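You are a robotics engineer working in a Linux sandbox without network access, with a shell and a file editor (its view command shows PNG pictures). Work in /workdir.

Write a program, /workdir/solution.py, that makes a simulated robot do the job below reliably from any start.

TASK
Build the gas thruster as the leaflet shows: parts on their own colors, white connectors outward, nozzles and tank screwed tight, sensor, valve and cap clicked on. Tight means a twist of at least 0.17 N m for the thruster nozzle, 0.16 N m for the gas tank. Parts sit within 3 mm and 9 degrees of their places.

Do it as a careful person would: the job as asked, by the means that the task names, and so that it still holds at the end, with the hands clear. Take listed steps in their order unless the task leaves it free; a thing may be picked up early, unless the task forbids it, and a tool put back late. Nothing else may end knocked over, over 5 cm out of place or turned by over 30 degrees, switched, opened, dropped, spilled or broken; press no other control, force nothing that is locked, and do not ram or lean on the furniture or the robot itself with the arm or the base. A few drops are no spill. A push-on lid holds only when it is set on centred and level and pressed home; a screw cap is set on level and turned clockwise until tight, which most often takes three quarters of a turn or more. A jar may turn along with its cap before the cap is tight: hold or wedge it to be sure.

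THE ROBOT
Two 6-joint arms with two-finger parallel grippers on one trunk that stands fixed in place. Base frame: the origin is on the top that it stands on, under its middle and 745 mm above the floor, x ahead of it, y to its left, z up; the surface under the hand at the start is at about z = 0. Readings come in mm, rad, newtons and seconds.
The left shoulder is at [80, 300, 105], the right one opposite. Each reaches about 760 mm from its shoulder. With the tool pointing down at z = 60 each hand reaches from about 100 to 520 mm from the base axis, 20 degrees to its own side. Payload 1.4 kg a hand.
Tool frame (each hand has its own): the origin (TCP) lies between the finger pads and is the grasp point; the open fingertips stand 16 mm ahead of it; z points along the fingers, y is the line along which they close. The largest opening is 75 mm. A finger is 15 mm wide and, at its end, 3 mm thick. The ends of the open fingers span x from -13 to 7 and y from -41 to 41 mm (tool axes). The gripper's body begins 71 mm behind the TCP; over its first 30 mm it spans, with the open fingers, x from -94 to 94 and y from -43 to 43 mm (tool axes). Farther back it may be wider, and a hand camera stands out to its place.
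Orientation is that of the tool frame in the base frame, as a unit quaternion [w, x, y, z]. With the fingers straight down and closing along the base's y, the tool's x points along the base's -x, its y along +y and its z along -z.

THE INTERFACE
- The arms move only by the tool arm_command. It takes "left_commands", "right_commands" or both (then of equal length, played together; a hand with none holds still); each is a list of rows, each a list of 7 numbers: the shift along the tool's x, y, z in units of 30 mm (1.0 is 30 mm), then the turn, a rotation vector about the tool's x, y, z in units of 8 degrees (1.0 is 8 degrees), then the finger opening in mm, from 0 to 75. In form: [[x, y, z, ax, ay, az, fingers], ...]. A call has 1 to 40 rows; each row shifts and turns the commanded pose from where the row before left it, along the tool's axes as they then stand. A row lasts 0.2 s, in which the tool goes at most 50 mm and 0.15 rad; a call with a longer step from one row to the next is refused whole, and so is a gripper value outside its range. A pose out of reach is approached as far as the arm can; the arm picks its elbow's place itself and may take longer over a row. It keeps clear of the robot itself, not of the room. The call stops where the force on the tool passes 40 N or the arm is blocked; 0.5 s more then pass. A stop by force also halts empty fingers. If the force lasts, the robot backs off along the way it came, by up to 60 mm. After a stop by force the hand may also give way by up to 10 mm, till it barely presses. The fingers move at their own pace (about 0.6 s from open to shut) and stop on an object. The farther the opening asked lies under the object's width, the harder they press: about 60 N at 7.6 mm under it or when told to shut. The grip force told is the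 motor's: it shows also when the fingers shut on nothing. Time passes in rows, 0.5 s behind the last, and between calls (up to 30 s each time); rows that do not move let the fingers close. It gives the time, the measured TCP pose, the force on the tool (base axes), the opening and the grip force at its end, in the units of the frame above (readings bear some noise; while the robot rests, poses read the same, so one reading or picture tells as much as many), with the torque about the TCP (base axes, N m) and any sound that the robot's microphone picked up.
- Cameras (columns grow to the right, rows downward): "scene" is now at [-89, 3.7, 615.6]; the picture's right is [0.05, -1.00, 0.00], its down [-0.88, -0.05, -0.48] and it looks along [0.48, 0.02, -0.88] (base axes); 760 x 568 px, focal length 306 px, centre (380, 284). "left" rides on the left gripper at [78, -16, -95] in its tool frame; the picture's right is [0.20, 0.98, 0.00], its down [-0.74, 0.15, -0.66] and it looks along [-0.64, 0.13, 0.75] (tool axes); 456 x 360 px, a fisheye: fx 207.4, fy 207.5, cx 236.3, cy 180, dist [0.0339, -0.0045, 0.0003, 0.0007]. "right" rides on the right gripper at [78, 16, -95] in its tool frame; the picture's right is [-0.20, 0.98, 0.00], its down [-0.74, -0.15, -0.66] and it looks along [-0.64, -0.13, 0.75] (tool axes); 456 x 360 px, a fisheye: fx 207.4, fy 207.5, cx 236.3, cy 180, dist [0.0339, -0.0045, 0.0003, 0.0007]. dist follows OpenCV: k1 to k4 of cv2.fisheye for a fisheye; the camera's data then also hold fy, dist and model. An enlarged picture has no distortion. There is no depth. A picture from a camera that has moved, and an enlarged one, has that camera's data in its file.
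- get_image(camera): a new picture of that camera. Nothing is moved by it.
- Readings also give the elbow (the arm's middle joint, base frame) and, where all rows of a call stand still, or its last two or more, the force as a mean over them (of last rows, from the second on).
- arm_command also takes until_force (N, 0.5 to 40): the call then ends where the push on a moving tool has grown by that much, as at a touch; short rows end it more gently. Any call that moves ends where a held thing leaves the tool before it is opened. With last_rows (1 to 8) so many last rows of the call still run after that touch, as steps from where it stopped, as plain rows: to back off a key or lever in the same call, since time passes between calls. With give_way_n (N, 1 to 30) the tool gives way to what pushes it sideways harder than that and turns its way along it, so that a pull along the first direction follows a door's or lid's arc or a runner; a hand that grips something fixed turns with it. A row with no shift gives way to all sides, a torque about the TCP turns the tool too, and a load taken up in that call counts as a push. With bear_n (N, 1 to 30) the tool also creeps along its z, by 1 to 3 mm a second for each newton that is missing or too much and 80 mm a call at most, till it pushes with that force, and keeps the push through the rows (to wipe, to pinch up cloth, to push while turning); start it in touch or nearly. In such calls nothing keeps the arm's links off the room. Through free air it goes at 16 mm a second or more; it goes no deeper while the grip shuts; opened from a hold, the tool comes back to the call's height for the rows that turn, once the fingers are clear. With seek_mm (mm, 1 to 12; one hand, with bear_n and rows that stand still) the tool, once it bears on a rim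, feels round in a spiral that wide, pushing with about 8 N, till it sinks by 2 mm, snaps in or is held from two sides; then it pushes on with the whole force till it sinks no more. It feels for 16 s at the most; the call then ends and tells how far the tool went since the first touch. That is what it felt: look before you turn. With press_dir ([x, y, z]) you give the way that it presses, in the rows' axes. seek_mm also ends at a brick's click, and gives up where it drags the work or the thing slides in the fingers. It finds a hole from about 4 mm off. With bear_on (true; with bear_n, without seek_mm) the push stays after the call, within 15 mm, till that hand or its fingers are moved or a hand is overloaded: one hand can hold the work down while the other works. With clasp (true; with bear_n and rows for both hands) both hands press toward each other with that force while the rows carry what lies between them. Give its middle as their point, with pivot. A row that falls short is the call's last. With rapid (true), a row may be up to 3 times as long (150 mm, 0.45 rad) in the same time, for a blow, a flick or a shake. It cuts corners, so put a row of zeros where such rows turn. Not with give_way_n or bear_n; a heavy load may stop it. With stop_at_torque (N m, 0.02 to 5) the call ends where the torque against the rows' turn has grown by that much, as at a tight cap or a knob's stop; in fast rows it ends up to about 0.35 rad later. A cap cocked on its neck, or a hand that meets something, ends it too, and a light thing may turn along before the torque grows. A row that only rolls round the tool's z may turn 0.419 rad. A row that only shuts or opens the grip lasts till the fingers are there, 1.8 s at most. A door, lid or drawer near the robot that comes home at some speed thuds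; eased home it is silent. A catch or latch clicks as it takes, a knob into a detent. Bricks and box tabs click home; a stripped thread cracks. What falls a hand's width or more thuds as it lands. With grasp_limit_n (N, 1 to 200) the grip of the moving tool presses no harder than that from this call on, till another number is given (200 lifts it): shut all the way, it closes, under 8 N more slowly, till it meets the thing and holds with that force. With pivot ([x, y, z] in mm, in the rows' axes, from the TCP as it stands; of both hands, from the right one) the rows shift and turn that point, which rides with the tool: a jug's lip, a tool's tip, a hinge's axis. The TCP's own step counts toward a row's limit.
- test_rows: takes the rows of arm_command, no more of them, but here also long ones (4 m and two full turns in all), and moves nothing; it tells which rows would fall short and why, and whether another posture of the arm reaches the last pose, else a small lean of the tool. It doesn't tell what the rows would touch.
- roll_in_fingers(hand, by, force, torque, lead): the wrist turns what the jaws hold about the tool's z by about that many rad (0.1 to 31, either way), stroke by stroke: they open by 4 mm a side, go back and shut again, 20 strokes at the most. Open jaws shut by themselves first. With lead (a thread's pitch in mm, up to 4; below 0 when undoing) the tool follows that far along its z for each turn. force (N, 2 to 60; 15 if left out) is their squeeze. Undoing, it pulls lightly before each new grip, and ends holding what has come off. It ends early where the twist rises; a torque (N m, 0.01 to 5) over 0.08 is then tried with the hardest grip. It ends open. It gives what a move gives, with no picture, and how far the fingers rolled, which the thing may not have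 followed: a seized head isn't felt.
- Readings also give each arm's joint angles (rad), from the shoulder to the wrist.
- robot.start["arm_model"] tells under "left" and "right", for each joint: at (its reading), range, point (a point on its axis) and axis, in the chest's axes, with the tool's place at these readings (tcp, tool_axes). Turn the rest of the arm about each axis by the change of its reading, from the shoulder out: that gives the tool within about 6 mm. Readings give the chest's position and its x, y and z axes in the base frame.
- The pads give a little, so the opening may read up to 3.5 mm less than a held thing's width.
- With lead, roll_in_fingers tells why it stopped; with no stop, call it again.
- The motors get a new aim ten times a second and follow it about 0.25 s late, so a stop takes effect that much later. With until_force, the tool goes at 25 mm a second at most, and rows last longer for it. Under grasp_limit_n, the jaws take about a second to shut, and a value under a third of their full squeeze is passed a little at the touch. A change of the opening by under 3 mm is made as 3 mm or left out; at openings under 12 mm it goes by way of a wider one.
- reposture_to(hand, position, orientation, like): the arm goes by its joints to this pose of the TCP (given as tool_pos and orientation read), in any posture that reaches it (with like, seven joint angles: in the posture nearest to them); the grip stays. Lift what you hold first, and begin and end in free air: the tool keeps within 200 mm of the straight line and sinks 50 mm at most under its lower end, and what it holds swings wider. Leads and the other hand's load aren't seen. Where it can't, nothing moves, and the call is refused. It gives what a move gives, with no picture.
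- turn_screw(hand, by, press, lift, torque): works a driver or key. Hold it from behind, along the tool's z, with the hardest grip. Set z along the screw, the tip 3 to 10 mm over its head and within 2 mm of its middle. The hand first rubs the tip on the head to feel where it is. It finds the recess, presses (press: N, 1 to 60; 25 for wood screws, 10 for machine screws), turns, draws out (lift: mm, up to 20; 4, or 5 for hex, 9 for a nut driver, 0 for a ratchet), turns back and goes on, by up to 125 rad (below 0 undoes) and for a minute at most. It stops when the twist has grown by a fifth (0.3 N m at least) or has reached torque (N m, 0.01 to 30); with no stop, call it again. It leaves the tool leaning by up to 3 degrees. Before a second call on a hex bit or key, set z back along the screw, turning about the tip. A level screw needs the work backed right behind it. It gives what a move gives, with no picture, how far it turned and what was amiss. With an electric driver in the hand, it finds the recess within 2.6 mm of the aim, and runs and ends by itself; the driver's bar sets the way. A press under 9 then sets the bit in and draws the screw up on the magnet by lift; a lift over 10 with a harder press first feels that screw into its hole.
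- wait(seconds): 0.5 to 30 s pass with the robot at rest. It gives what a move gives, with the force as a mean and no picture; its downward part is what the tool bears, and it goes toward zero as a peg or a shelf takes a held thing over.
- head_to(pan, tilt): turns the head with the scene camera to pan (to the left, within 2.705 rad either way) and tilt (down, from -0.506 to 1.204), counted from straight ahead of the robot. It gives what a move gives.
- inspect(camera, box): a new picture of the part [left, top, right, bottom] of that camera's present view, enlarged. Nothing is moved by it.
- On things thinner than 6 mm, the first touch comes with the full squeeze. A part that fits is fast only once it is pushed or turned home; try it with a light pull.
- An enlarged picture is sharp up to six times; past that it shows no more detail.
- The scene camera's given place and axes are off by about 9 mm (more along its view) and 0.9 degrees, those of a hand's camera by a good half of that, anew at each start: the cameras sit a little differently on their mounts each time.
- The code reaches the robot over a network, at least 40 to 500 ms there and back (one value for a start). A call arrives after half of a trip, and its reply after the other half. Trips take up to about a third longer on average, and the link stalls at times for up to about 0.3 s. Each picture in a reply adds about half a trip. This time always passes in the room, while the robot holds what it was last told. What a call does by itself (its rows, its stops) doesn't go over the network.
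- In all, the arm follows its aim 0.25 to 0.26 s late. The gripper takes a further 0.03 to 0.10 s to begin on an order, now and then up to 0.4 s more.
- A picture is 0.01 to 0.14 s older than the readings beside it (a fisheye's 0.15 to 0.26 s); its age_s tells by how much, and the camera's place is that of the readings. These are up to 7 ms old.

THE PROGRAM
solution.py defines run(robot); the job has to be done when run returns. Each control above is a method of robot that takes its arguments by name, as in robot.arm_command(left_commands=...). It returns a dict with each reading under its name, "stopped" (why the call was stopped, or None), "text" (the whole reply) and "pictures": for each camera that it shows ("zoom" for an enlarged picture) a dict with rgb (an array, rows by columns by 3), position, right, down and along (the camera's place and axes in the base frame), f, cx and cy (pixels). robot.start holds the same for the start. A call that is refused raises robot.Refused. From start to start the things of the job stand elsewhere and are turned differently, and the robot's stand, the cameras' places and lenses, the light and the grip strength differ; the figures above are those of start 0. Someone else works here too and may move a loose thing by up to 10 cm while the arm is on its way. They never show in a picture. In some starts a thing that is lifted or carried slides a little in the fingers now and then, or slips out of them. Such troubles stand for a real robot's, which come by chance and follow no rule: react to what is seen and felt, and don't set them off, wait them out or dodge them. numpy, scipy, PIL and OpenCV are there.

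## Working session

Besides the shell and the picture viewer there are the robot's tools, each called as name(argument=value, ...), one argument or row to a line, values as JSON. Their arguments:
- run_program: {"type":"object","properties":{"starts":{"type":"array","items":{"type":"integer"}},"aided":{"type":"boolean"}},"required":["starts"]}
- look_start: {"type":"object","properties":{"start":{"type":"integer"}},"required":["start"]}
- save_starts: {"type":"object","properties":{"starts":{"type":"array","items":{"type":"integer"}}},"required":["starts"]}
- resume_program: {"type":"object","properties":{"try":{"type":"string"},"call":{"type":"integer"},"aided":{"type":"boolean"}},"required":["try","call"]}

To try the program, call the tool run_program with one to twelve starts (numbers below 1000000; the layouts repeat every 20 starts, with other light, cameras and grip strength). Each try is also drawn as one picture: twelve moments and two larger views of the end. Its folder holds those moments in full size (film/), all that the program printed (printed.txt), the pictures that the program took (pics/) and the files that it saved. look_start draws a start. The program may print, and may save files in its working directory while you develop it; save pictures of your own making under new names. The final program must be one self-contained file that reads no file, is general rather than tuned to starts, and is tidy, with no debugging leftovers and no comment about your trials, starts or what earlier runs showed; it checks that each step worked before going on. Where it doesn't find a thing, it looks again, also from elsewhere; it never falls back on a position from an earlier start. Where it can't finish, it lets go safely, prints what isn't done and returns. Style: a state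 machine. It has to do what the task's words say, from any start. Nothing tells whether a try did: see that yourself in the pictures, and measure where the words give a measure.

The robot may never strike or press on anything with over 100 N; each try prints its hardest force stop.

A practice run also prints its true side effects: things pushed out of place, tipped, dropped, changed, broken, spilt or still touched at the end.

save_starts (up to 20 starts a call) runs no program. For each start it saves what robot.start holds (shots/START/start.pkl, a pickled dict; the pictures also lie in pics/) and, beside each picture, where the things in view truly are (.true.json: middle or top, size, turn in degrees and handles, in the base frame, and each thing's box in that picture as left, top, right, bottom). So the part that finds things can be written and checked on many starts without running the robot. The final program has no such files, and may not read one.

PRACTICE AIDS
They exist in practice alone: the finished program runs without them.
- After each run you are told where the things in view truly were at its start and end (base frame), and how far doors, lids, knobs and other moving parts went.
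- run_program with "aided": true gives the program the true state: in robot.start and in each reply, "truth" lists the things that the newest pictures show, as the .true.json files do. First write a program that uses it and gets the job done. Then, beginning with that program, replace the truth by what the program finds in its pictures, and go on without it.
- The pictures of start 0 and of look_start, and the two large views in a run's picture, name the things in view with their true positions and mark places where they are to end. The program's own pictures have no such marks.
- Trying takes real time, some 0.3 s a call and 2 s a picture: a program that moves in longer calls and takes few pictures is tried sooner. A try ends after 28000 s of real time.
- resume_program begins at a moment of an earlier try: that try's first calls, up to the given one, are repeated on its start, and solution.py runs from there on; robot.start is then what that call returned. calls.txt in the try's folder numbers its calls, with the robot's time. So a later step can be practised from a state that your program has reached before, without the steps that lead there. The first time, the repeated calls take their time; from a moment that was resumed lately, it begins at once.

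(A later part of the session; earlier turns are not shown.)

```bash
cd /workdir && cat src/25_parts.py src/30_vision.py
```

```text
# ---------------------------------------------------------------- the kit

PLATE_TOP = 14.0
STEMS = {"blue": [(-62, -44), (-62, 44)], "green": [(62, -44), (62, 44)]}
STUDS = {"valve": (0, 50), "sensor": (-19, -50), "cap": (19, -50)}


def manifold_shape():
    """The manifold, with its origin in the middle of its underside."""
    top = PLATE_TOP
    solids = [Block((-80, -65, 0), (80, 65, top)), Lathe([(12, top, None), (12, top + 14, None)])]
    marks = [ring((0, 0, top + 14), 6.4, DARK)]
    for colour, contrast in (("blue", BLUE), ("green", GREEN)):
        for x, y in STEMS[colour]:
            out = np.sign(x)
            solids.append(Lathe([(4.2, top, None), (4.2, top + 33, None)], (x, y)))
            fence = sorted((45.5 * out, 49.3 * out))
            solids.append(Block((fence[0], y - 12, top), (fence[1], y + 12, top + 6)))
            marks.append(stroke((x + 12 * out, y - 11, top), (x + 12 * out, y + 11, top),
                                (out, 0, 0), contrast))
            marks += [stroke((x - 9 * out, y + 12 * side, top), (x + 11 * out, y + 12 * side, top),
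                             (0, side, 0), contrast) for side in (-1, 1)]
    for name, contrast in (("valve", DARK), ("sensor", YELLOW), ("cap", RED)):
        solids.append(Lathe([(4.6, top, None), (4.6, top + 10, None)], STUDS[name]))
        marks.append(ring((*STUDS[name], top), 12, contrast))
    marks += [ring((x, 0, top + 1.3), 1.35, DARK) for x in (-70, -45, 45, 70)]
    for side in (-1, 1):
        marks.append(stroke((-77, 64.6 * side, top), (77, 64.6 * side, top), (0, side, 0), BRIGHT, 5))
        marks.append(stroke((79.6 * side, -62, top), (79.6 * side, 62, top), (side, 0, 0), BRIGHT, 5))
    return Shape(solids, marks)


def coil_shape(colour):
    """A coil, with its connector toward +x."""
    return Shape([Block((-12, -12, 0), (12, 12, 24), colour, ANY), Block((11, -7, 3), (21, 7, 16), BRIGHT)],
                 [ring((0, 0, 24), 4.7, DARK)])


def plug_shape(foot, body, shoulder, top, joint=None):
    """A part that clicks on: a foot, a coloured body and a chamfer up to the top (radius, z)."""
    marks = [ring((0, 0, 0), 8.95, foot), ring((0, 0, top[1]), top[0], ANY),
             ring((0, 0, 11), 8.95, joint, -UP) if joint else ring((0, 0, shoulder), 8.95, ANY)]
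    return Shape([Lathe([(8.95, 0, foot), (8.95, 11, body), (8.95, shoulder, body), (*top, None)])], marks)


def nozzle_shape():
    return Shape([Lathe([(11.8, 0, BRASS), (11.8, 12, None), (6, 12.01, ANY), (12, 34, None)])],
                 [ring((0, 0, 0), 11.8, BRASS), ring((0, 0, 12), 11.8, ANY),
                  ring((0, 0, 34), 12, ANY), ring((0, 0, 34), 10.3, DARK)])


def filter_shape():
    return Shape([Lathe([(5, 0, None), (6, 1, ANY), (6, 35, None), (5, 36, None)])],
                 [ring((0, 0, 1), 6, ANY), ring((0, 0, 35), 6, ANY)])


def tank_shape():
    dome = [(24 * math.cos(a), 78 + 20 * math.sin(a), ANY) for a in np.radians(range(0, 90, 11))]
    return Shape([Lathe([(18.3, 0, BRASS), (18.3, 18, None), (28, 18.01, None), (28, 22, None),
                         (24, 22.01, ANY), *dome])],
                 [ring((0, 0, 0), 18.3, BRASS), ring((0, 0, 18), 28, ANY), ring((0, 0, 22), 28, ANY),
                  ring((0, 0, 62.2), 24.1, GREEN, -UP), ring((0, 0, 72), 24.1, GREEN, UP)])


def collar_shape():
    return Shape([Lathe([(27.9, 0, ORANGE), (27.9, 28, None)])],
                 [ring((0, 0, 0), 27.9, ORANGE), ring((0, 0, 28), 27.9, ANY), ring((0, 0, 28), 24.4, ANY)])


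SHEET = pose(matrix=rotation((0, math.radians(27), 0)))  # the leaflet's page leans back along x


def leaflet_shape():
    """The leaflet's stand, with its origin in the middle of the page's lower edge."""
    top = carry(SHEET, (0, 0, 297))
    marks = [stroke((0, -208, 0), (0, 208, 0), (-1, 0, 0), BRIGHT, 6)]
    marks += [stroke((0, y, 0), top + (0, y, 0), (0, y, 0), ANY, 9) for y in (-210, 210)]
    return Shape([Hull([corner + (0, y, 0) for corner in (0 * top, top, (193, 0, 0) + 0 * top) for y in (-210, 210)])],
                 marks)


@dataclass(frozen=True)
class Tint:
    """A range of hues in degrees, and the least saturation that counts."""
    hue: float
    width: float
    saturation: float


BLUE_TINT, GREEN_TINT, RED_TINT = Tint(217, 16, 0.3), Tint(137, 28, 0.25), Tint(0, 11, 0.4)
YELLOW_TINT, BRASS_TINT = Tint(47, 12, 0.45), Tint(41, 12, 0.28)
ORANGE_TINT, BRONZE_TINT = Tint(20, 9, 0.4), Tint(28, 14, 0.15)


def band(radius, low, high):
    return np.vstack([ring((0, 0, z), radius, ANY, step=radius / 3)[:, :3] for z in np.linspace(low, high, 3)])


@dataclass(eq=False)
class Kind:
    name: str
    shape: Shape
    width: float  # between the fingers
    height: float
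    tint: Tint = None
    patch: np.ndarray = None  # points of the surface that have the tint
    levels: tuple = ()  # heights at which it may be gripped; the first suits fitting it
    bulks: list = None
    round: bool = True

    def __post_init__(self):
        self.bulks = self.bulks or [column(self.width / 2, 0, self.height)]


def coil_kind(name, colour, tint):
    faces = [np.roll(point, axis) for point in itertools.product((-12, 12), (-9, 9), (-9, 9)) for axis in range(3)]
    return Kind(name, coil_shape(colour), 24, 24, tint, faces + 12 * UP, (14, 20),
                [box((-12, -12, 0), (12, 12, 24)), box((12, -7, 3), (21, 7, 16))], round=False)


MANIFOLD = Kind("manifold", manifold_shape(), 24, 47, round=False, bulks=[
    box((-80, -65, 0), (80, 65, PLATE_TOP)), column(12, 0, 28),
    *[box((x * 47.4 / 62 - 2, y - 12, 0), (x * 47.4 / 62 + 2, y + 12, 20)) for places in STEMS.values() for x, y in places],
    *[column(4.5, 0, 47, place) for places in STEMS.values() for place in places],
    *[column(4.5, 0, 24, place) for place in STUDS.values()]])
BLUE_COIL, GREEN_COIL = coil_kind("blue coil", BLUE, BLUE_TINT), coil_kind("green coil", GREEN, GREEN_TINT)
NOZZLE = Kind("nozzle", nozzle_shape(), 24, 34, BRASS_TINT, band(11.8, 2, 10), (15, 30))
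CAP = Kind("cap", plug_shape(RED, RED, 18, (8, 19)), 18, 19, RED_TINT, band(9, 3, 16), (15,))
VALVE = Kind("valve", plug_shape(BRASS, DARK, 24, (6, 28), (-0.8, -0.5, 0.3)), 18, 28,
             BRASS_TINT, band(9, 3, 8), (16, 22))
SENSOR = Kind("sensor", plug_shape(ANY, YELLOW, 30, (7, 33), YELLOW), 18, 33,
              YELLOW_TINT, band(9, 14, 28), (18, 27))
FILTER = Kind("filter", filter_shape(), 12, 36, BRONZE_TINT, band(6, 4, 32), (30,))
TANK = Kind("tank", tank_shape(), 48, 98, GREEN_TINT, band(24, 65, 70), (58,),
            [column(24, 0, 98), column(28, 0, 22)])
COLLAR = Kind("collar", collar_shape(), 56, 28, ORANGE_TINT, band(28, 4, 24), (20, 25))
PARTS = [BLUE_COIL, GREEN_COIL, NOZZLE, CAP, VALVE, SENSOR, FILTER, TANK, COLLAR]

LEAFLET = Kind("leaflet", leaflet_shape(), 420, 265, round=False, bulks=[
    box((-12, -228, -60), (175, 228, 312)).at(SHEET), box((200, -900, 0), (600, 900, 900))])  # and the wall behind
PRINT = [(-182, 197, 275, 291), (-143, -58, 8, 77), (75, 135, 22, 62),
         *[(y - 28, y + 28, 199, 229) for y in (153, 53, -48, -150)],
         *[(y - 26, y + 26, 110, 140) for y in (153, 53, -48)]]  # the page's dark patches: y from, to, z from, to


def resting_poses(kind):
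    """How a part may rest on the table: upright, upside down, or on a side."""
    turns = [(0, 0, 0), (math.pi, 0, 0), (0, -math.pi / 2, 0)]
    turns += [] if kind.round else [(math.pi / 2, 0, 0), (-math.pi / 2, 0, 0)]
    heights = [kind.height / 2] * 2 + [kind.width / 2 + 2 * (kind is TANK)] * 3
    return [pose(height * UP, rotation(turn)) @ pose(-kind.height / 2 * UP) for turn, height in zip(turns, heights)]


@dataclass(eq=False)
class Seat:
    """A part's place on the manifold. Heights are those of its foot over that place."""
    kind: Kind
    home: np.ndarray
    entry: float  # from where it is lowered
    guide: float  # where it meets its stem, stud or bore
    loose: float = 0.0  # where it rests until it is clicked or screwed on
    pitch: float = 0.0


def leaflet_steps():
    """The seats in the leaflet's order; within a step the order is free."""
    stems = [(kind, x, y) for kind, colour in ((BLUE_COIL, "blue"), (GREEN_COIL, "green")) for x, y in STEMS[colour]]
    return [[Seat(kind, upright(x, y, PLATE_TOP, 0 if x > 0 else math.pi), 42, 33) for kind, x, y in stems],
            [Seat(NOZZLE, upright(x, y, PLATE_TOP + 24), 20, 9, loose=4, pitch=1.0) for _, x, y in stems],
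            [Seat(kind, upright(*STUDS[kind.name], PLATE_TOP), 20, 10, loose=2) for kind in (CAP, VALVE, SENSOR)],
            [Seat(FILTER, upright(0, 0, PLATE_TOP), 24, 14)],
            [Seat(TANK, upright(0, 0, PLATE_TOP), 45, 14, loose=6, pitch=1.5)],
            [Seat(COLLAR, upright(0, 0, PLATE_TOP + 22), 86, 58)]]


# ---------------------------------------------------------------- the hand

PADS, TIPS = 6.0, 13.0  # how far ahead of the TCP a part is held in a deep and in a shallow grasp
FINGER = [(16, -4, 2.5), (-8, -27, 7), (-52, -70, 25), (-62, -95, 26)]  # z, back edge's x, thickness
FINGER_FRONT = 7.0
FINGER_SHAPES = {side: Shape([Hull([(x, side * y, z) for z, back, thickness in pair
                                    for x in (back, FINGER_FRONT) for y in (0, thickness)])
                              for pair in zip(FINGER, FINGER[1:])]) for side in (-1, 1)}
BODY_SHAPE = Shape([Block((-95, -48, -130), (7, 48, -62))])


def hand_balls(opening, camera):
    """Balls (x, y, z, radius) that fill the hand, in the tool's frame."""
    levels, backs, thicknesses = np.array(FINGER[::-1]).T
    balls, z = [], 14.0
    while z > -64:
        radius, back = max(2, np.interp(z, levels, thicknesses) / 2), np.interp(z, levels, backs)
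        count = 2 + int((FINGER_FRONT - back - 2 * radius) / max(6, 1.4 * radius))
        balls += [(x, side * (opening / 2 + radius), z, radius) for side in (-1, 1)
                  for x in np.linspace(FINGER_FRONT - radius, back + radius, count)]
        z -= max(4, 0.9 * radius)
    balls += [(x, y, -80, 18) for x in (-78, -55, -32, -9) for y in (-30, 0, 30)]
    balls += [(-44, 0, -115, 36), (-44, 0, -150, 36)]
    centre = carry(camera, (0, 0, -13))
    balls += [(*(part * centre + (1 - part) * np.array([-20, 0, -120])), 12) for part in (0.25, 0.5, 0.75)]
    return np.array(balls + [(*centre, 21)])


def part_balls(kind):
    """Small balls over a part's flank and ends, in its own frame."""
    radius = (kind.bulks[-1].radius or 14) - 2
    return np.array([(*(radius * heading(angle) + z * UP), 2) for angle in np.arange(8) * math.tau / 8
                     for z in (2, kind.height / 2, kind.height - 2)])


# ---------------------------------------------------------------- vision

class Picture:
    """A picture with its camera; the frame's axes are right, down and along the view."""

    def __init__(self, data, frame=None):
        self.rgb = cv2.GaussianBlur(np.asarray(data["rgb"], np.float32), (0, 0), 0.8)
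        self.size = np.array(self.rgb.shape[1::-1])
        self.lens = Lens(data)
        self.frame = camera_frame(data) if frame is None else frame
        self.blurred = functools.cache(lambda blur: cv2.GaussianBlur(self.rgb, (0, 0), blur))

    @property
    def eye(self):
        return self.frame[:3, 3]

    def project(self, points):
        return self.lens.project(carry(inverse(self.frame), points))

    def rays(self, pixels):
        return self.lens.rays(pixels) @ self.frame[:3, :3].T

    def on_level(self, pixels, height):
        rays = self.rays(pixels)
        return self.eye + rays * (height - self.eye[2]) / np.minimum(rays[..., 2:], -1e-3)

    def shows(self, pixels, border=3):
        return np.all((pixels > border) & (pixels < self.size - border), -1)

    def sample(self, pixels, image=None):
        grid = (pixels.reshape(-1, pixels.shape[-2], 2) - 0.5).astype(np.float32)
        values = cv2.remap(self.rgb if image is None else image, grid, None, cv2.INTER_LINEAR,
                           borderMode=cv2.BORDER_REPLICATE)
        return values.reshape(*pixels.shape[:-1], -1)

    def tints(self):
        """Hue, saturation and value against the colour of the surroundings."""
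        ground = cv2.medianBlur(np.uint8(cv2.resize(self.rgb, None, fx=0.125, fy=0.125)), 21)
        ground = cv2.resize(cv2.blur(np.float32(ground), (5, 5)), self.size) + 4
        return cv2.cvtColor((self.rgb + 4) / ground, cv2.COLOR_RGB2HSV)

    def mask(self, tint):
        hue, saturation, _ = np.moveaxis(self.tints, -1, 0)
        return np.uint8((np.abs((hue - tint.hue + 180) % 360 - 180) < tint.width) & (saturation > tint.saturation))

    def trace(self, shape, frame, blockers):
        """A shape's edges here: points, normals, contrasts, pixels and pixels per mm of normal."""
        points, normals, contrasts = shape.edges(frame, self.eye, blockers)
        pixels = self.project(points)
        steps = (self.project(points + 0.1 * normals) - pixels) / 0.1
        keep = self.shows(pixels)
        return points[keep], normals[keep], contrasts[keep], pixels[keep], steps[keep]


class Lens:
    def __init__(self, data):
        self.focal, self.centre = data["f"], np.array([data["cx"], data["cy"]])
        self.bend = np.array(data["dist"]) if data.get("model") == "fisheye" else None

    def project(self, points):
        flat, depth = points[..., :2], points[..., 2:]
        if self.bend is None:
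            return self.centre + self.focal * flat / np.maximum(depth, 1e-3)
        angle = np.arctan2(np.linalg.norm(flat, axis=-1, keepdims=True), depth)
        return self.centre + self.focal * unit(flat) * self.bent(angle)

    def bent(self, angle):
        return angle * np.polyval([*self.bend[::-1], 1], angle ** 2)

    def rays(self, pixels):
        flat = (np.asarray(pixels, float) - self.centre) / self.focal
        if self.bend is None:
            return unit(np.concatenate([flat, np.ones_like(flat[..., :1])], -1))
        angles = np.linspace(0, 1.7, 200)
        angle = np.interp(np.linalg.norm(flat, axis=-1, keepdims=True), self.bent(angles), angles)
        return np.concatenate([unit(flat) * np.sin(angle), np.cos(angle)], -1)


def camera_frame(data):
    axes = np.array([data["right"], data["down"], data["along"]], float).T
    return pose(data["position"], Rotation.from_matrix(axes).as_matrix())


def edge_strength(slopes, levels, contrasts):
    """How well colour slopes across edges agree with their contrasts, relative to the light."""
    signed = -np.sum(slopes * contrasts, -1)
    strength = np.where(contrasts.any(-1), signed, 0.55 * np.linalg.norm(slopes, axis=-1))
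    return strength / (levels + 40)


def search(picture, shape, frame, radius, blockers=(), blur=2.0):
    """Slide the shape over the level it stands on, by up to radius; gives best pose and score."""
    points, _, contrasts, pixels, steps = picture.trace(shape, frame, blockers)
    if len(points) < 12:
        return frame, 0.0
    pick = np.linspace(0, len(points) - 1, min(len(points), 160)).astype(int)
    points, contrasts, across = points[pick], contrasts[pick], unit(steps[pick])
    spacing = max(blur / np.median(np.linalg.norm(steps, axis=1)), radius / 30)
    blur = max(blur, 0.6 * spacing * np.median(np.linalg.norm(steps, axis=1)))
    ticks = np.arange(-radius, radius + spacing, spacing)
    shifts = np.array([(x, y, 0) for x in ticks for y in ticks if math.hypot(x, y) <= radius])
    image = picture.blurred(round(2 * blur) / 2)
    pixels = picture.project(points + shifts[:, None])
    outer, inner = (picture.sample(pixels + s * blur * across, image) for s in (1, -1))
    strength = edge_strength(outer - inner, (outer + inner).mean(-1) / 2, contrasts)
    scores = np.mean(np.tanh(np.maximum(strength, 0) / 0.15) * picture.shows(pixels), 1)
    return shifted(frame, shifts[np.argmax(scores)]), float(scores.max())


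def find_edges(picture, pixels, across, contrasts, window):
    """For each edge sample: how many pixels off the nearest clear edge lies, and its strength."""
    offsets = np.arange(-window - 3, window + 3.1, 0.5)
    lines = pixels[:, None] + offsets[:, None] * across[:, None]
    sideways = (across[:, ::-1] * (-1.5, 1.5))[:, None]
    colours = sum(picture.sample(lines + k * sideways) for k in (-1, 0, 1)) / 3
    slopes = 2 * gaussian_filter1d(colours, 1.5, axis=1, order=1)
    strength = edge_strength(slopes, colours.mean((1, 2))[:, None], contrasts[:, None])[:, 5:-5]
    offsets, rows = offsets[5:-5], np.arange(len(pixels))
    before, here, after = strength[:, :-2], strength[:, 1:-1], strength[:, 2:]
    peaks = np.where((here >= before) & (here > after), here, 0)
    best = np.argmax(np.sqrt(np.maximum(peaks, 0)) * np.exp(-0.8 * (offsets[1:-1] / window) ** 2), 1)
    before, here, after = before[rows, best], here[rows, best], after[rows, best]
    fine = 0.25 * (before - after) / np.minimum(before - 2 * here + after, -1e-9)
    return offsets[best + 1] + np.clip(fine, -0.5, 0.5), peaks[rows, best]


@dataclass
class Fit:
    frame: np.ndarray
    information: np.ndarray
    support: float
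    count: int


def fit(pictures, shape, frame, deviation, blockers=(), windows=(10, 7, 5, 3, 3), prior=None):
    """Settle a shape's edges on those of the pictures; deviation is that of the prior pose."""
    prior = frame if prior is None else prior
    stiffness = np.diag(1 / deviation ** 2)
    for window in windows:
        gains, offsets, trust = [], [], []
        for picture in pictures:
            points, normals, contrasts, pixels, steps = picture.trace(shape, frame, blockers)
            if len(points) == 0:
                continue
            offset, strength = find_edges(picture, pixels, unit(steps), contrasts, window)
            lever = np.hstack([normals, np.cross(points - frame[:3, 3], normals)])
            gains.append(lever * np.linalg.norm(steps, axis=1)[:, None])
            offsets.append(offset)
            trust.append(np.clip((strength - 0.008) / 0.025, 0, 1))
        if not gains:
            return Fit(frame, np.zeros((6, 6)), 0.0, 0)
        gains, offsets, trust = np.vstack(gains), np.concatenate(offsets), np.concatenate(trust)
        pull, twist = stiffness @ difference(prior, frame), np.zeros(6)
        for scale in np.geomspace(window, max(0.25 * window, 0.9), 8):
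            weights = trust / (1 + ((offsets - gains @ twist) / scale) ** 2) ** 2
            weighted = gains.T * weights / EDGE_NOISE ** 2
            twist = np.linalg.solve(weighted @ gains + stiffness, weighted @ offsets + pull)
        frame = nudged(frame, twist)
    agree = trust * (np.abs(offsets - gains @ twist) < 1.2)
    return Fit(frame, weighted @ gains, float(agree.mean()), int(agree.sum()))


EDGE_NOISE = 1.5  # pixels, allowing for neighbouring samples erring alike
```

```bash
cd /workdir && cat src/40_kinematics.py src/50_robot.py
```

```text
# ---------------------------------------------------------------- kinematics

JOINTS = [0, 1, 3, 4, 5, 6]  # the readings that belong to real joints
STRAIGHT_ELBOW = 0.3
MASSES = np.array([1.4, 1.45, 0.4, 0.9])  # kg: upper arm, forearm, wrist, hand
MASS_PLACES = np.array([[0, 0.5, 0.5, 0, 0, 0, 0], [0, 0, 0.35, 0.65, 0, 0, 0],
                        [0, 0, 0, 0, 1, 0, 0], [0, 0, 0, 0, 0, 0.7, 0.3]])  # from the joints and the TCP


class Chain:
    """An arm's joints as the robot's model gives them; all methods take stacks of postures."""

    def __init__(self, start, hand):
        model = start["arm_model"][hand]
        chest = pose(start["chest position"], np.array(start["chest axes"]).T)
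        self.zero, self.range = np.array(model["at"])[JOINTS], np.array(model["range"])[JOINTS]
        self.range[2, 0] = STRAIGHT_ELBOW
        self.points = carry(chest, model["point"])[JOINTS]
        self.axes = unit(np.array(model["axis"])[JOINTS] @ chest[:3, :3].T)
        self.tool = chest @ pose(model["tcp"], Rotation.from_matrix(
            np.array(model["tool_axes"]).T).as_matrix())
        self.foot = self.points[0] * (1, 1, 0)
        self.screws = np.zeros((6, 4, 4))
        self.screws[:, :3, :3] = np.cross(np.eye(3), self.axes[:, None])
        self.screws[:, :3, 3] = np.cross(self.points, self.axes)

    def forward(self, joints):
        """The tool's pose, and each joint's point and axis."""
        turns = (joints - self.zero)[..., None, None]
        steps = np.eye(4) + np.sin(turns) * self.screws + (1 - np.cos(turns)) * (self.screws @ self.screws)
        for index in range(1, 6):
            steps[..., index, :, :] = steps[..., index - 1, :, :] @ steps[..., index, :, :]
        points = (steps[..., :3, :3] @ self.points[..., None])[..., 0] + steps[..., :3, 3]
        axes = (steps[..., :3, :3] @ self.axes[..., None])[..., 0]
        return steps[..., 5, :, :] @ self.tool, points, axes

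    def solve(self, targets, seed=None):
        """Joints for tool poses, and by how much each misses its pose."""
        wrists = (targets @ inverse(self.tool) @ [*self.points[5], 1])[:, :3] - self.foot
        joints = np.tile([0.0, 0.6, 1.4, 0.9, math.pi / 2, 0.0] if seed is None else seed, (len(targets), 1))
        joints[:, 0] = np.arctan2(wrists[:, 1], wrists[:, 0]) * self.axes[0, 2]
        live, miss = np.arange(len(targets)), np.zeros(len(targets))
        for _ in range(20):
            tools, points, axes = self.forward(joints[live])
            turn = rotation_vector(targets[live, :3, :3] @ tools[:, :3, :3].transpose(0, 2, 1))
            error = np.hstack([targets[live, :3, 3] - tools[:, :3, 3], 200 * turn])
            gains = np.concatenate([np.cross(axes, tools[:, None, :3, 3] - points), 200 * axes], 2)
            step = np.linalg.solve(gains @ gains.transpose(0, 2, 1) + 30 * np.eye(6),
                                   gains @ error[..., None])[..., 0]
            joints[live] += step / np.maximum(1, np.abs(step).max(1, keepdims=True) / 0.5)
            joints[:, 2], joints[:, 5] = np.maximum(joints[:, 2], STRAIGHT_ELBOW), wrap(joints[:, 5])
            miss[live] = np.linalg.norm(error, axis=1)
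            live = live[miss[live] > 0.05]
            if len(live) == 0:
                break
        return joints, miss

    def room(self, joints):
        """How many rad the joint is from its limit that is nearest to one."""
        return np.minimum(joints - self.range[:, 0], self.range[:, 1] - joints).min(-1)

    def loads(self, joints):
        """The torque of the arm's own weight about each joint, in N m."""
        tool, points, axes = self.forward(joints)
        centres = MASS_PLACES @ np.concatenate([points, tool[..., None, :3, 3]], -2)
        moments = np.cross(centres[..., None, :, :] - points[..., None, :], -9.81e-3 * MASSES[:, None] * UP)
        return np.einsum("jm,...jmk,...jk->...j", np.arange(6)[:, None] <= [1, 2, 3, 5], moments, axes)


class Belief:
    """A Kalman filter over named groups of unknowns."""

    def __init__(self):
        self.slots, self.mean, self.covariance = {}, np.zeros(0), np.zeros((0, 0))

    def __getitem__(self, key):
        return self.mean[self.slots[key]]

    def reset(self, key, mean, deviation):
        if key not in self.slots:
            self.slots[key] = len(self.mean) + np.arange(len(mean))
            self.mean = np.pad(self.mean, (0, len(mean)))
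            self.covariance = np.pad(self.covariance, (0, len(mean)))
        slot = self.slots[key]
        self.mean[slot], self.covariance[slot], self.covariance[:, slot] = mean, 0, 0
        self.loosen(key, deviation)

    def loosen(self, key, deviation):
        self.covariance[self.slots[key], self.slots[key]] += np.square(deviation)

    def update(self, keys, residual, noise, gate=30.0):
        """Take in that residual(*groups) is zero but for noise; refuses what seems unlikely."""
        slot = np.concatenate([self.slots[key] for key in keys])
        cuts = np.cumsum([len(self.slots[key]) for key in keys])[:-1]
        mean = self.mean
        for _ in range(2):
            error = residual(*np.split(mean[slot], cuts))
            gains = np.array([residual(*np.split(mean[slot] + step, cuts)) - error
                              for step in 1e-5 * np.eye(len(slot))]).T / 1e-5
            error = error + gains @ (self.mean - mean)[slot]
            link = self.covariance[:, slot] @ gains.T
            weight = np.linalg.inv(gains @ link[slot] + noise)
            mean = self.mean - link @ weight @ error
        if error @ weight @ error > gate:
            return False
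        self.mean, self.covariance = mean, self.covariance - link @ weight @ link.T
        self.covariance = (self.covariance + self.covariance.T) / 2
        return True


# An arm's errors: its foot's twist, joint offsets, sag per N m, and its camera's twist.
FOOT, OFFSETS, SAG, MOUNT = slice(0, 6), slice(6, 12), slice(12, 18), slice(18, 24)
ARM_ERRORS = np.concatenate([np.zeros(12), np.radians([0, 0.05, 0.08, 0.3, 1.05, 0]), np.zeros(6)])
ARM_DEVIATION = np.concatenate([spread(3, (0.4, 1.2, 0.4)), np.radians([1.5, 0.7, 0.7, 2, 2, 2]),
                                np.radians([0.001, 0.03, 0.08, 0.15, 0.3, 0.001]), spread(5, 0.6)])


# ---------------------------------------------------------------- the robot

DEAD_BAND = np.array([2.0, 3.5, 3.0, 3.0, 3.5, 3.5]) / 1000  # rad by which a joint trails its aim
STIFFNESS = np.array([80.0, 80.0, 80.0, 10.0, 10.0, 10.0])  # N m per rad that it lags
READING_NOISE, JOINT_NOISE = spread(0.1, 0.06), 0.0005


class Trouble(Exception):
    """A step did not go as it should."""


class Lost(Trouble):
    """A thing is not where it was believed to be."""

    def __init__(self, thing, how="is not where it was"):
        super().__init__(f"the {thing.kind.name} {how}")
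        self.thing = thing


class Rig:
    """The robot's calls, its newest readings and what is believed of its errors."""

    def __init__(self, robot):
        self.robot, self.readings, self.belief = robot, robot.start, Belief()
        self.head = Head(self)
        self.arms = [Arm(self, "left"), Arm(self, "right")]

    def call(self, name, **arguments):
        try:
            reply = getattr(self.robot, name)(**arguments)
        except self.robot.Refused as refusal:
            raise Trouble(f"{name} was refused: {refusal}") from refusal
        if "left_tool_pos" in reply:
            self.readings = reply
        return reply


class Camera:
    """A camera whose true place follows from the told one and from its errors in the belief."""

    def __init__(self, rig, name):
        self.rig, self.name = rig, name
        data = rig.robot.start["pictures"][name]
        self.lens, self.limits = Lens(data), np.array(data["rgb"].shape[1::-1])

    @property
    def errors(self):
        return self.rig.belief[self]

    def develop(self, data):
        picture = Picture(data)
        picture.camera, picture.locate = self, self.locator(picture.frame)
        picture.frame = picture.locate(self.errors)
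        return picture

    def whole(self):
        return self.develop(self.rig.call("get_image", camera=self.name)["pictures"][self.name])

    def zoom(self, pixel, half):
        """An enlarged picture round a pixel; half is half its height in pixels of the plain view."""
        limits = self.limits
        half = np.minimum(max(half, np.max(limits / self.aspect) / 12) * self.aspect, limits / 2)
        pixel = np.clip(pixel, half, limits - half)
        corners = [int(round(value)) for value in (*(pixel - half), *(pixel + half))]
        return self.develop(self.rig.call("inspect", camera=self.name, box=corners)["pictures"]["zoom"])

    def look(self, point, radius):
        """An enlarged picture of a ball in the room."""
        local = carry(inverse(self.view), point)
        rim = local + radius * np.array([heading(angle) for angle in np.arange(8) * math.tau / 8])
        pixels = self.lens.project(rim)
        return self.zoom(self.lens.project(local), np.max(np.ptp(pixels, axis=0) / self.aspect) / 2)


class Head(Camera):
    aspect = np.array([4 / 3, 1])

    def __init__(self, rig):
        super().__init__(rig, "scene")
        self.told = camera_frame(rig.robot.start["pictures"]["scene"])
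        rig.belief.reset(self, np.zeros(6), spread((6, 6, 10), 0.8))

    @property
    def view(self):
        return self.locator(self.told)(self.errors)

    def locator(self, told):
        self.told = told
        return lambda errors: told @ nudged(np.eye(4), errors)


class Arm(Camera):
    """One arm with its hand and camera. Joints are as they are read; poses are the true ones."""
    aspect = np.ones(2)

    def __init__(self, rig, name):
        super().__init__(rig, name)
        self.chain = Chain(rig.robot.start, name)
        self.mount = inverse(self.told_tool) @ camera_frame(rig.robot.start["pictures"][name])
        rig.belief.reset(self, ARM_ERRORS, ARM_DEVIATION)
        self.aim, self.aim_known = self.joints, False
        self.opening, self.load, self.grip = 75.0, None, None  # grip: the load's pose in the tool

    def reading(self, name):
        return self.rig.readings[f"{self.name}_{name}"]

    @property
    def told_tool(self):
        w, x, y, z = self.reading("orientation")
        return pose(self.reading("tool_pos"), Rotation.from_quat([x, y, z, w]).as_matrix())

    @property
    def joints(self):
        return self.refined(self.told_tool)

    def refined(self, told_tool):
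        """The joint readings, made finer with a told pose of the tool."""
        rough = np.array(self.reading("joint angles"))[JOINTS]
        tool, points, axes = self.chain.forward(rough)
        gains = np.hstack([np.cross(axes, tool[:3, 3] - points), axes]) / READING_NOISE
        error = difference(told_tool, tool) / READING_NOISE
        return rough + np.linalg.solve(gains @ gains.T + np.eye(6) / JOINT_NOISE ** 2, gains @ error)

    @property
    def tool(self):
        return self.forward(self.joints)[0]

    @property
    def view(self):
        return self.tool @ self.true_mount(self.errors)

    def true_mount(self, errors):
        return self.mount @ nudged(np.eye(4), errors[MOUNT])

    def foot_error(self, errors):
        return nudged(pose(self.chain.foot), errors[FOOT]) @ pose(-self.chain.foot)

    def locator(self, told):
        joints = self.refined(told @ inverse(self.mount))
        return lambda errors: self.forward(joints, errors)[0] @ self.true_mount(errors)

    def forward(self, joints, errors=None):
        """The tool's true pose and the joints' true points."""
        errors = self.errors if errors is None else errors
        tools, points, _ = self.chain.forward(joints + errors[OFFSETS] + errors[SAG] * self.chain.loads(joints))
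        foot = self.foot_error(errors)
        return foot @ tools, carry(foot, points)

    def solve(self, targets):
        """Joints that put the tool truly at these poses, and their room (below 0: out of reach)."""
        errors = self.errors
        joints, miss = self.chain.solve(inverse(self.foot_error(errors)) @ np.asarray(targets))
        joints = joints - errors[OFFSETS]
        joints = joints - errors[SAG] * self.chain.loads(joints)
        return joints, np.where(miss < 0.5, self.chain.room(joints), -1.0)

    def blockers(self):
        """The parts of the hand that may hide things from a camera."""
        tool, gap = self.tool, self.reading("finger_gap")
        return [(BODY_SHAPE, tool)] + [(shape, tool @ pose((0, side * gap / 2, 0)))
                                       for side, shape in FINGER_SHAPES.items()]

    def take_aim(self):
        """Command the pose that the tool has: the aim is then known, and the hand bears on nothing."""
        joints = self.joints
        try:
            self.rig.call("reposture_to", hand=self.name, position=list(self.reading("tool_pos")),
                          orientation=list(self.reading("orientation")),
                          like=list(self.reading("joint angles")))
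            self.aim, self.aim_known = joints, True
        except Trouble:
            self.aim = self.joints

    def in_rows(self, postures):
        """The postures, with more put in where a step is too long for one row."""
        tools, result = self.chain.forward(postures)[0], [postures[0]]
        for index in range(1, len(postures)):
            twist = difference(tools[index], tools[index - 1])
            count = math.ceil(max(np.linalg.norm(twist[:3]) / 46, np.linalg.norm(twist[3:]) / 0.147, 1e-3))
            result.extend(np.linspace(postures[index - 1], postures[index], count + 1)[1:])
        return np.array(result)

    def follow(self, postures, rest=0):
        """Aim at the postures, one a row, and then rest for some rows; gives the last reply."""
        if not self.aim_known:
            self.take_aim()
        postures = self.in_rows(np.vstack([self.aim, *postures]))
        postures = np.vstack([postures, np.repeat(postures[-1:], rest, 0)])
        tools = self.chain.forward(postures)[0]
        steps = [inverse(before) @ after for before, after in zip(tools, tools[1:])]
        rows = [[*(step[:3, 3] / 30).round(6).tolist(),
                 *(np.degrees(rotation_vector(step[:3, :3])) / 8).round(6).tolist(), float(self.opening)]
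                for step in steps]
        for first in range(0, len(rows), 40):
            reply = self.rig.call("arm_command", **{f"{self.name}_commands": rows[first:first + 40]})
            self.aim = postures[min(first + 40, len(rows))]
            if reply["stopped"]:
                self.aim, self.aim_known = self.joints, False
                break
        if self.load and (self.reading("finger_gap") < 4 or "left the tool" in str(reply["stopped"])):
            raise Lost(self.load, "has left the fingers")
        return reply

    def move(self, postures, rest=0):
        """Follow the postures where nothing should stop the arm."""
        stopped = self.follow(postures, rest)["stopped"]
        if stopped:
            raise Trouble(f"the {self.name} arm stopped: {stopped}")

    def trace(self, tools):
        """Postures that lead the tool through these poses, ahead of the joints' friction."""
        postures, room = self.solve(tools)
        if room.min() < 0:
            raise Trouble(f"the {self.name} arm cannot reach that far")
        before = np.vstack([self.joints, self.joints, postures[:-2]])[:len(postures)]
        return postures + DEAD_BAND * np.clip((postures - before) / 0.003, -1, 1)

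    def slide(self, target, step=8.0, rest=0):
        """Go straight to a pose nearby, by so many mm a row."""
        tool = self.tool
        twist = difference(target, tool)
        count = math.ceil(max(np.linalg.norm(twist[:3]) / step, np.linalg.norm(twist[3:]) / 0.08, 1e-3))
        self.move(self.trace([nudged(tool, twist * (index + 1) / count) for index in range(count)]), rest)

    @property
    def gains(self):
        """The tool's twist per rad of each joint."""
        tool, points, axes = self.chain.forward(self.joints + self.errors[OFFSETS])
        return np.hstack([np.cross(axes, tool[:3, 3] - points), axes]).T

    @property
    def lead(self):
        """The twist from where the tool is to where it is aimed."""
        return self.gains @ (self.aim - self.joints)

    def nudge(self, *twists):
        """Shift the aim by a small twist, or to each of several in turn."""
        self.move([self.aim + np.linalg.solve(self.gains, twist) for twist in twists])

    def settle(self, target, tolerance=0.8, tries=5):
        """Correct until the tool rests within the tolerance of the target."""
        for _ in range(tries):
            if self.distance(target) < tolerance:
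                break
            self.nudge(CORRECTION * np.clip(difference(target, self.tool), -spread(3, 2), spread(3, 2)))

    def distance(self, target):
        twist = difference(target, self.tool)
        return max(np.linalg.norm(twist[:3]), 40 * np.linalg.norm(twist[3:]))

    def yielding(self, point, force, torque=0.0):
        """By how much the aim has to lead the joints to push down (N) and turn clockwise (N m) at a point."""
        moment = np.cross(point - self.tool[:3, 3], -force * UP) / 1000 - torque * UP
        torques = self.gains.T @ np.concatenate([-force * UP / 1000, moment])
        return torques * (1 / STIFFNESS + self.errors[SAG])

    def ease_to(self, aim, rest=0):
        """Shift the aim of a blocked arm in small steps; gives the reply."""
        count = math.ceil(np.abs(aim - self.aim).max() / 0.02 + 1e-3)
        return self.follow(np.linspace(self.aim, aim, count + 1)[1:], rest)

    def set_fingers(self, opening):
        self.opening = opening
        self.follow([], rest=2)


CORRECTION = np.array([0.7, 0.7, 0.7, 0.4, 0.4, 0.4])  # the share of an error that a nudge takes back
```

```bash
cd /workdir && cat src/60_world.py src/65_sighting.py src/70_survey.py
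```

```text
# ---------------------------------------------------------------- the world

class Thing:
    """The manifold or a part. A loose one has its x, y and yaw in the belief."""

    def __init__(self, world, kind, frame, deviation=10.0):
        self.world, self.kind = world, kind
        self.put(frame, deviation)

    def put(self, frame, deviation):
        self.seat = None  # its pose on the manifold, once it sits there
        self.screwed = 0.0  # how far it has been turned down its thread
        level = frame[:3, 0] if abs(frame[2, 0]) < 0.7 else np.cross(frame[:3, 1], UP)
        place = [frame[0, 3], frame[1, 3], math.atan2(level[1], level[0])]
        self.rest = inverse(self.placed(place, np.eye(4))) @ frame
        self.world.rig.belief.reset(self, place, self.deviation(deviation))

    @property
    def turns(self):
        """Whether it looks different when it is turned on the spot."""
        return not self.kind.round or (self.seat is None and abs(self.rest[2, 2]) < 0.7)

    def deviation(self, distance):
        return [distance, distance, distance / 40 if self.turns else 1e-6]

    def loosen(self, distance):
        self.world.rig.belief.loosen(self, self.deviation(distance))

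    def placed(self, place, rest):
        return upright(place[0], place[1], 0, place[2]) @ rest

    @property
    def holder(self):
        return next((arm for arm in self.world.rig.arms if arm.load is self), None)

    @property
    def frame(self):
        if self.holder:
            return self.holder.tool @ self.holder.grip
        if self.seat is not None:
            return self.world.manifold.frame @ self.seat
        return self.placed(self.world.rig.belief[self], self.rest)

    @property
    def centre(self):
        return carry(self.frame, (0, 0, min(self.kind.height, 30 + self.kind.height / 4) / 2))


class World:
    """What is known of the things on the table."""

    def __init__(self, rig):
        self.rig, self.manifold, self.parts = rig, None, []
        self.fixtures = [column(48, 0, 40, (-90, 0)), column(30, 0, 700, (-90, 0))]
        self.clutter = []
        self.seen = []  # points where parts have stood
        self.snags = []  # poses of the tool with which something went wrong

    @property
    def things(self):
        return [self.manifold, *self.parts] if self.manifold else list(self.parts)

    def covers(self, points, margin):
        """Which points lie over the stretch of table between the arms and the kit, or within margin."""
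        corners = [arm.chain.foot for arm in self.rig.arms] + self.seen + [thing.centre for thing in self.things]
        planes = ConvexHull(np.array(corners)[:, :2]).equations
        return (points[:, :2] @ planes[:, :2].T + planes[:, 2]).max(1) < margin

    def assembly(self):
        """The manifold with all that sits on it."""
        return Group([(MANIFOLD.shape, np.eye(4))]
                     + [(part.kind.shape, part.seat) for part in self.parts if part.seat is not None])

    def blockers(self, picture, thing):
        """What may hide some of a thing in a picture."""
        sight = thing.centre - picture.eye
        reach = 160 if thing is self.manifold else 70
        found = []
        for other in self.things:
            if other is thing or (thing is self.manifold and other.seat is not None):
                continue
            off = other.centre - picture.eye
            off = off - sight * np.clip(off @ sight / (sight @ sight), 0, 1)
            if np.linalg.norm(off) < reach + (100 if other is self.manifold else 0):
                found.append((other.kind.shape, other.frame))
        arms = [picture.camera] if picture.camera in self.rig.arms else self.rig.arms
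        return found + [blocker for arm in arms for blocker in arm.blockers()]

    def obstacles(self, arm, ignoring=()):
        bulks = self.fixtures + self.clutter
        for thing in self.things:
            if thing not in ignoring and not thing.holder:
                frame = thing.frame
                bulks += [bulk.at(frame) for bulk in thing.kind.bulks]
        for other in self.rig.arms:
            if other is not arm:
                balls = arm_balls(other, *other.forward(other.joints[None]), other.opening)[0]
                bulks += [column(r + 20, z - r - 20, z + r + 20, (x, y)) for x, y, z, r in balls if r > 17]
                bulks.append(column(65, 0, 150, other.chain.foot[:2]))
        return bulks

    def observe(self, picture, thing, found):
        """Take a sighting into the belief; gives the thing's pose as that picture has it."""
        seen = inverse(picture.frame) @ found.frame
        lever = np.eye(6)
        lever[:3, 3:] = -np.cross(np.eye(3), found.frame[:3, 3] - picture.eye)
        noise = np.linalg.inv(found.information + np.diag(spread(1e-4, 1)))
        noise += lever @ np.diag(spread(0.5, 0.12) ** 2) @ lever.T
        if thing is not self.manifold:
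            sight = np.concatenate([found.frame[:3, 3] - picture.eye, np.zeros(3)])
            noise += np.outer(sight, sight) * 0.012 ** 2 + np.diag(spread(0.2, 2.5) ** 2)

        def residual(errors, place):
            return difference(picture.locate(errors) @ seen, thing.placed(place, thing.rest))

        if not self.rig.belief.update([picture.camera, thing], residual, noise):
            thing.loosen(40)
            if not self.rig.belief.update([picture.camera, thing], residual, noise, gate=45):
                return None
        picture.frame = picture.locate(picture.camera.errors)
        return picture.frame @ seen


def load_balls(arm):
    """Balls over what the hand holds, in the tool's frame."""
    if arm.load is None:
        return None
    balls = part_balls(arm.load.kind)
    return np.hstack([carry(arm.grip, balls[:, :3]), balls[:, 3:]])


def arm_balls(arm, tools, points, opening, load=None):
    """For each posture, balls (x, y, z, radius) that fill the arm, its hand and a load's balls."""
    local = hand_balls(opening, arm.mount)
    local = local if load is None else np.vstack([load, local])
    centres = local[:, :3] @ tools[:, :3, :3].transpose(0, 2, 1) + tools[:, None, :3, 3]
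    links = [(1, part, 40) for part in (0.3, 0.5, 0.75)] + [(2, part, 46) for part in (0, 0.25, 0.5, 0.75)]
    links += [(3, 0, 42), (3, 1, 42)]
    along = [points[:, joint] * (1 - part) + points[:, joint + 1] * part for joint, part, _ in links]
    centres = np.concatenate([np.stack(along, 1), centres], 1)
    radii = np.concatenate([[radius for *_, radius in links], local[:, 3]])
    return np.concatenate([centres, np.broadcast_to(radii[:, None], (*centres.shape[:2], 1))], 2)


def gaps(arm, joints, opening, obstacles, load=None, horizon=30.0):
    """For each posture, the gaps to the table, to the arm itself and to each obstacle."""
    tools, points = arm.forward(joints)
    balls = arm_balls(arm, tools, points, opening, load)
    centres, radii = balls[..., :3], balls[0, :, 3]
    result = np.full((len(joints), 2 + len(obstacles)), horizon)
    result[:, 0] = (centres[..., 2] - np.where(radii > 2, radii, 0)).min(1)
    shoulder = np.broadcast_to(arm.chain.foot + [[0, 0, 35], [0, 0, 105]], (len(joints), 2, 3))
    own = np.concatenate([shoulder, centres[:, :7]], 1)
    large = np.flatnonzero(radii > 5)[9:]
    apart = np.linalg.norm(centres[:, large, None] - own[:, None], axis=-1) - radii[large, None]
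    body = centres[:, -6] - arm.chain.foot
    palm = (tools @ PALM.T)[:, :3].transpose(0, 2, 1) - TRUNK
    palm[..., 2] = np.maximum(palm[..., 2], 0)
    result[:, 1] = np.min([(apart - OWN_RADII).min((1, 2)), np.linalg.norm(palm, axis=-1).min(1) - 126,
                           corner_distance(np.hypot(body[:, 0], body[:, 1]) - 148, body[:, 2] - 270)], 0)
    middles = (centres.min(0) + centres.max(0)) / 2
    reaches = np.linalg.norm(centres - middles, axis=-1).max(0) + radii + horizon
    for index, bulk in enumerate(obstacles):
        near = bulk.distance(middles) < reaches
        if near.any():
            result[:, 2 + index] = (bulk.distance(centres[:, near]) - radii[near]).min(1)
    return np.minimum(result, horizon)


OWN_RADII = np.array([62, 63, 45, 42, 42, 46, 40, 35, 25])
PALM = np.array([[-38, 0, -54, 1], [17, 0, -76, 1]])  # points of the tool that the robot keeps off its trunk
TRUNK = np.array([-45, 0, 107])


# ---------------------------------------------------------------- sighting known things

def sight(world, picture, thing, radius, tilt=1.0):
    """Fit a thing within radius of where it is believed to be; None if it isn't there."""
    shape = world.assembly() if thing is world.manifold else thing.kind.shape
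    blockers, frame, best = world.blockers(picture, thing), thing.frame, None
    for turn in (0, 0.06, -0.06, 0.15, -0.15, 0.28, -0.28) if thing.turns else (0,):
        start, _ = search(picture, shape, nudged(frame, np.array([0, 0, 0, 0, 0, turn])), radius, blockers, 3.0)
        deviation = spread((radius, radius, 1 + 3 * tilt), (tilt, tilt, 5 if thing.turns else 0.01))
        found = fit([picture], shape, start, deviation, blockers, (14, 10, 7, 5, 3, 3))
        best = found if best is None or found.count > best.count else best
        if best.support > 0.72:
            break
    return best if best.support > 0.5 and best.count >= 25 else None


def check(world, arm, thing, radius=8.0, tilt=0.5):
    """Look at a thing with a hand's camera; gives its pose as seen from there."""
    size = 105 if thing is world.manifold else 0.75 * max(thing.kind.height, thing.kind.width)
    picture = arm.look(thing.centre, size + radius)
    found = sight(world, picture, thing, radius, tilt)
    frame = found and world.observe(picture, thing, found)
    if frame is None:
        raise Lost(thing)
    return frame


def check_load(arm):
    """Measure how the load sits in the fingers."""
    part, tool = arm.load, arm.tool
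    picture = arm.look(part.centre, 0.7 * max(part.kind.height, part.kind.width) + 5)
    picture.frame = arm.true_mount(arm.errors)
    blockers = [(shape, inverse(tool) @ frame) for shape, frame in arm.blockers()]
    centre = pose((0, 0, part.kind.height / 2))
    shape, prior, down = Group([(part.kind.shape, inverse(centre))]), arm.grip @ centre, -tool[2, :3]
    deviation = spread((1.5, 0.7, 2), (1, 4, 1.5))
    fits = [fit([picture], shape, nudged(prior, np.array([*(slide * down), 0, pitch, 0])), deviation, blockers,
                (10, 7, 5, 3, 3), prior) for slide in (0, 1.5, 3, 5, 8) for pitch in (0, -0.07, 0.07)]
    found = max(fits, key=lambda one: one.support - 0.02 * np.linalg.norm(difference(one.frame, prior) / deviation))
    if found.support < 0.45:
        raise Trouble(f"the {part.kind.name} does not sit in the fingers as it should")
    arm.grip = found.frame @ inverse(centre)


def check_seat(world, arm, part, seat):
    """Measure how a part sits on its seat; gives the twist that it is off by."""
    world.manifold.loosen(4)
    manifold = check(world, arm, world.manifold, 12)
    picture = arm.look(part.centre, 0.75 * max(part.kind.height, part.kind.width) + 6)
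    home, blockers = manifold @ seat.home, world.blockers(picture, part)
    deviation = spread((0.6, 0.6, 4), (2, 2, 5 if part.turns else 0.01))
    fits = [fit([picture], part.kind.shape, shifted(home, height * UP), deviation, blockers, (14, 10, 7, 5, 3, 3))
            for height in {0, 2, 4, 6, 9, round(part.seat[2, 3] - seat.home[2, 3]), seat.guide}]
    found = max(fits, key=lambda one: one.support * min(one.count, 60))
    if found.support < 0.45:
        raise Lost(part, "is not on its seat")
    part.seat = inverse(manifold) @ found.frame
    return difference(part.seat, seat.home)


# ---------------------------------------------------------------- finding things anew

def grid(*axes):
    return np.stack(np.meshgrid(*axes, indexing="ij"), -1).reshape(-1, len(axes))


def readings_at(picture, image, points, places):
    """For each place (x, y, yaw): what the image has where these points of a thing there would be."""
    readings = []
    for chunk in np.array_split(places, len(places) // 8000 + 1):
        flat = (points[:, 0] + 1j * points[:, 1]) * np.exp(1j * chunk[:, 2:]) + chunk[:, :1] + 1j * chunk[:, 1:2]
        pixels = picture.project(np.stack(np.broadcast_arrays(flat.real, flat.imag, points[:, 2]), -1))
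        readings.append(picture.sample(pixels, image) * picture.shows(pixels)[..., None])
    return np.vstack(readings)


def best_places(rate, places, steps, count):
    """The best of the places that lie apart, each made finer; gives their scores and frames."""
    scores, best = rate(places), []
    for _ in range(count):
        place = places[np.argmax(scores)]
        alike = np.abs(np.column_stack([places[:, :2] - place[:2], wrap(places[:, 2] - place[2])])) < 2.5 * steps
        scores[alike.all(1)] = -np.inf
        for scale in (1, 0.4, 0.15):
            near = place + grid(*[np.linspace(-1, 1, 7)] * 3) * steps * scale
            place = near[np.argmax(rate(near))]
        best.append((rate(place[None])[0], upright(place[0], place[1], 0, place[2])))
    return sorted(best, key=lambda one: -one[0])


def find_leaflet(picture):
    """Where the leaflet stands, by the dark patches on its page; None if it isn't seen."""
    page = np.random.default_rng(0).uniform((0, -205, 5), (0, 205, 295), (260, 3))
    ink = np.any([(page[:, 1] > y0) & (page[:, 1] < y1) & (page[:, 2] > z0) & (page[:, 2] < z1)
                  for y0, y1, z0, z1 in PRINT], 0)
    table = grid([-14], np.arange(-190, 200, 20), [0])
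    points, paper = np.vstack([carry(SHEET, page), table]), np.append(~ink, np.zeros(len(table)))
    grey = np.log(picture.blurred(2).mean(-1) + 20) - np.log(picture.blurred(14).mean(-1) + 20)

    def rate(places):
        values = np.clip(readings_at(picture, grey, points, places)[..., 0], -0.3, 0.3)
        return unit(values - values.mean(1, keepdims=True)) @ unit(paper - paper.mean())

    steps = np.array([20, 20, 0.12])
    places = grid(np.arange(200, 760, 20), np.arange(-600, 600, 20), np.arange(-1.2, 1.25, 0.12))
    score, frame = best_places(rate, places, steps, 6)[0]
    find_leaflet.score = score
    if score > 0.42:
        return fit([picture], LEAFLET.shape, frame, spread((10, 10, 0.1), (0.01, 0.01, 2)), (), (7, 5, 4, 3))


def guess_manifold(picture):
    """Frames in which the manifold's coloured places fall on their colours, the likeliest first."""
    tints = [BLUE_TINT] * 2 + [GREEN_TINT] * 2 + [RED_TINT, YELLOW_TINT]
    points = np.array([(*place, PLATE_TOP + 3) for place in
                       (*STEMS["blue"], *STEMS["green"], STUDS["cap"], STUDS["sensor"])])
    masks = [cv2.GaussianBlur(np.float32(picture.mask(tint)), (0, 0), 2) for tint in tints]
    anchors = [(picture.on_level(pixel, PLATE_TOP + 3), point) for point, tint in zip(points[:4], tints)
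               for pixel in spots(picture, tint, 5)]
    places = np.array([(*(anchor - rotation((0, 0, yaw)) @ point)[:2], yaw) for anchor, point in anchors
                       for yaw in np.arange(0, math.tau, 0.08)])

    def rate(places):
        return sum(np.sqrt(np.minimum(readings_at(picture, mask, point[None], places)[:, 0, 0], 0.5))
                   for mask, point in zip(masks, points))

    return [(score, frame) for score, frame in best_places(rate, places, np.array([8, 8, 0.1]), 4)] if anchors else []


def spots(picture, tint, least):
    """The middles of the spots that have a tint and at least so many pixels."""
    mask = cv2.morphologyEx(picture.mask(tint), cv2.MORPH_CLOSE, np.ones((3, 3)))
    _, _, sizes, middles = cv2.connectedComponentsWithStats(mask)
    return middles[1:][sizes[1:, cv2.CC_STAT_AREA] >= least] + 0.5
```

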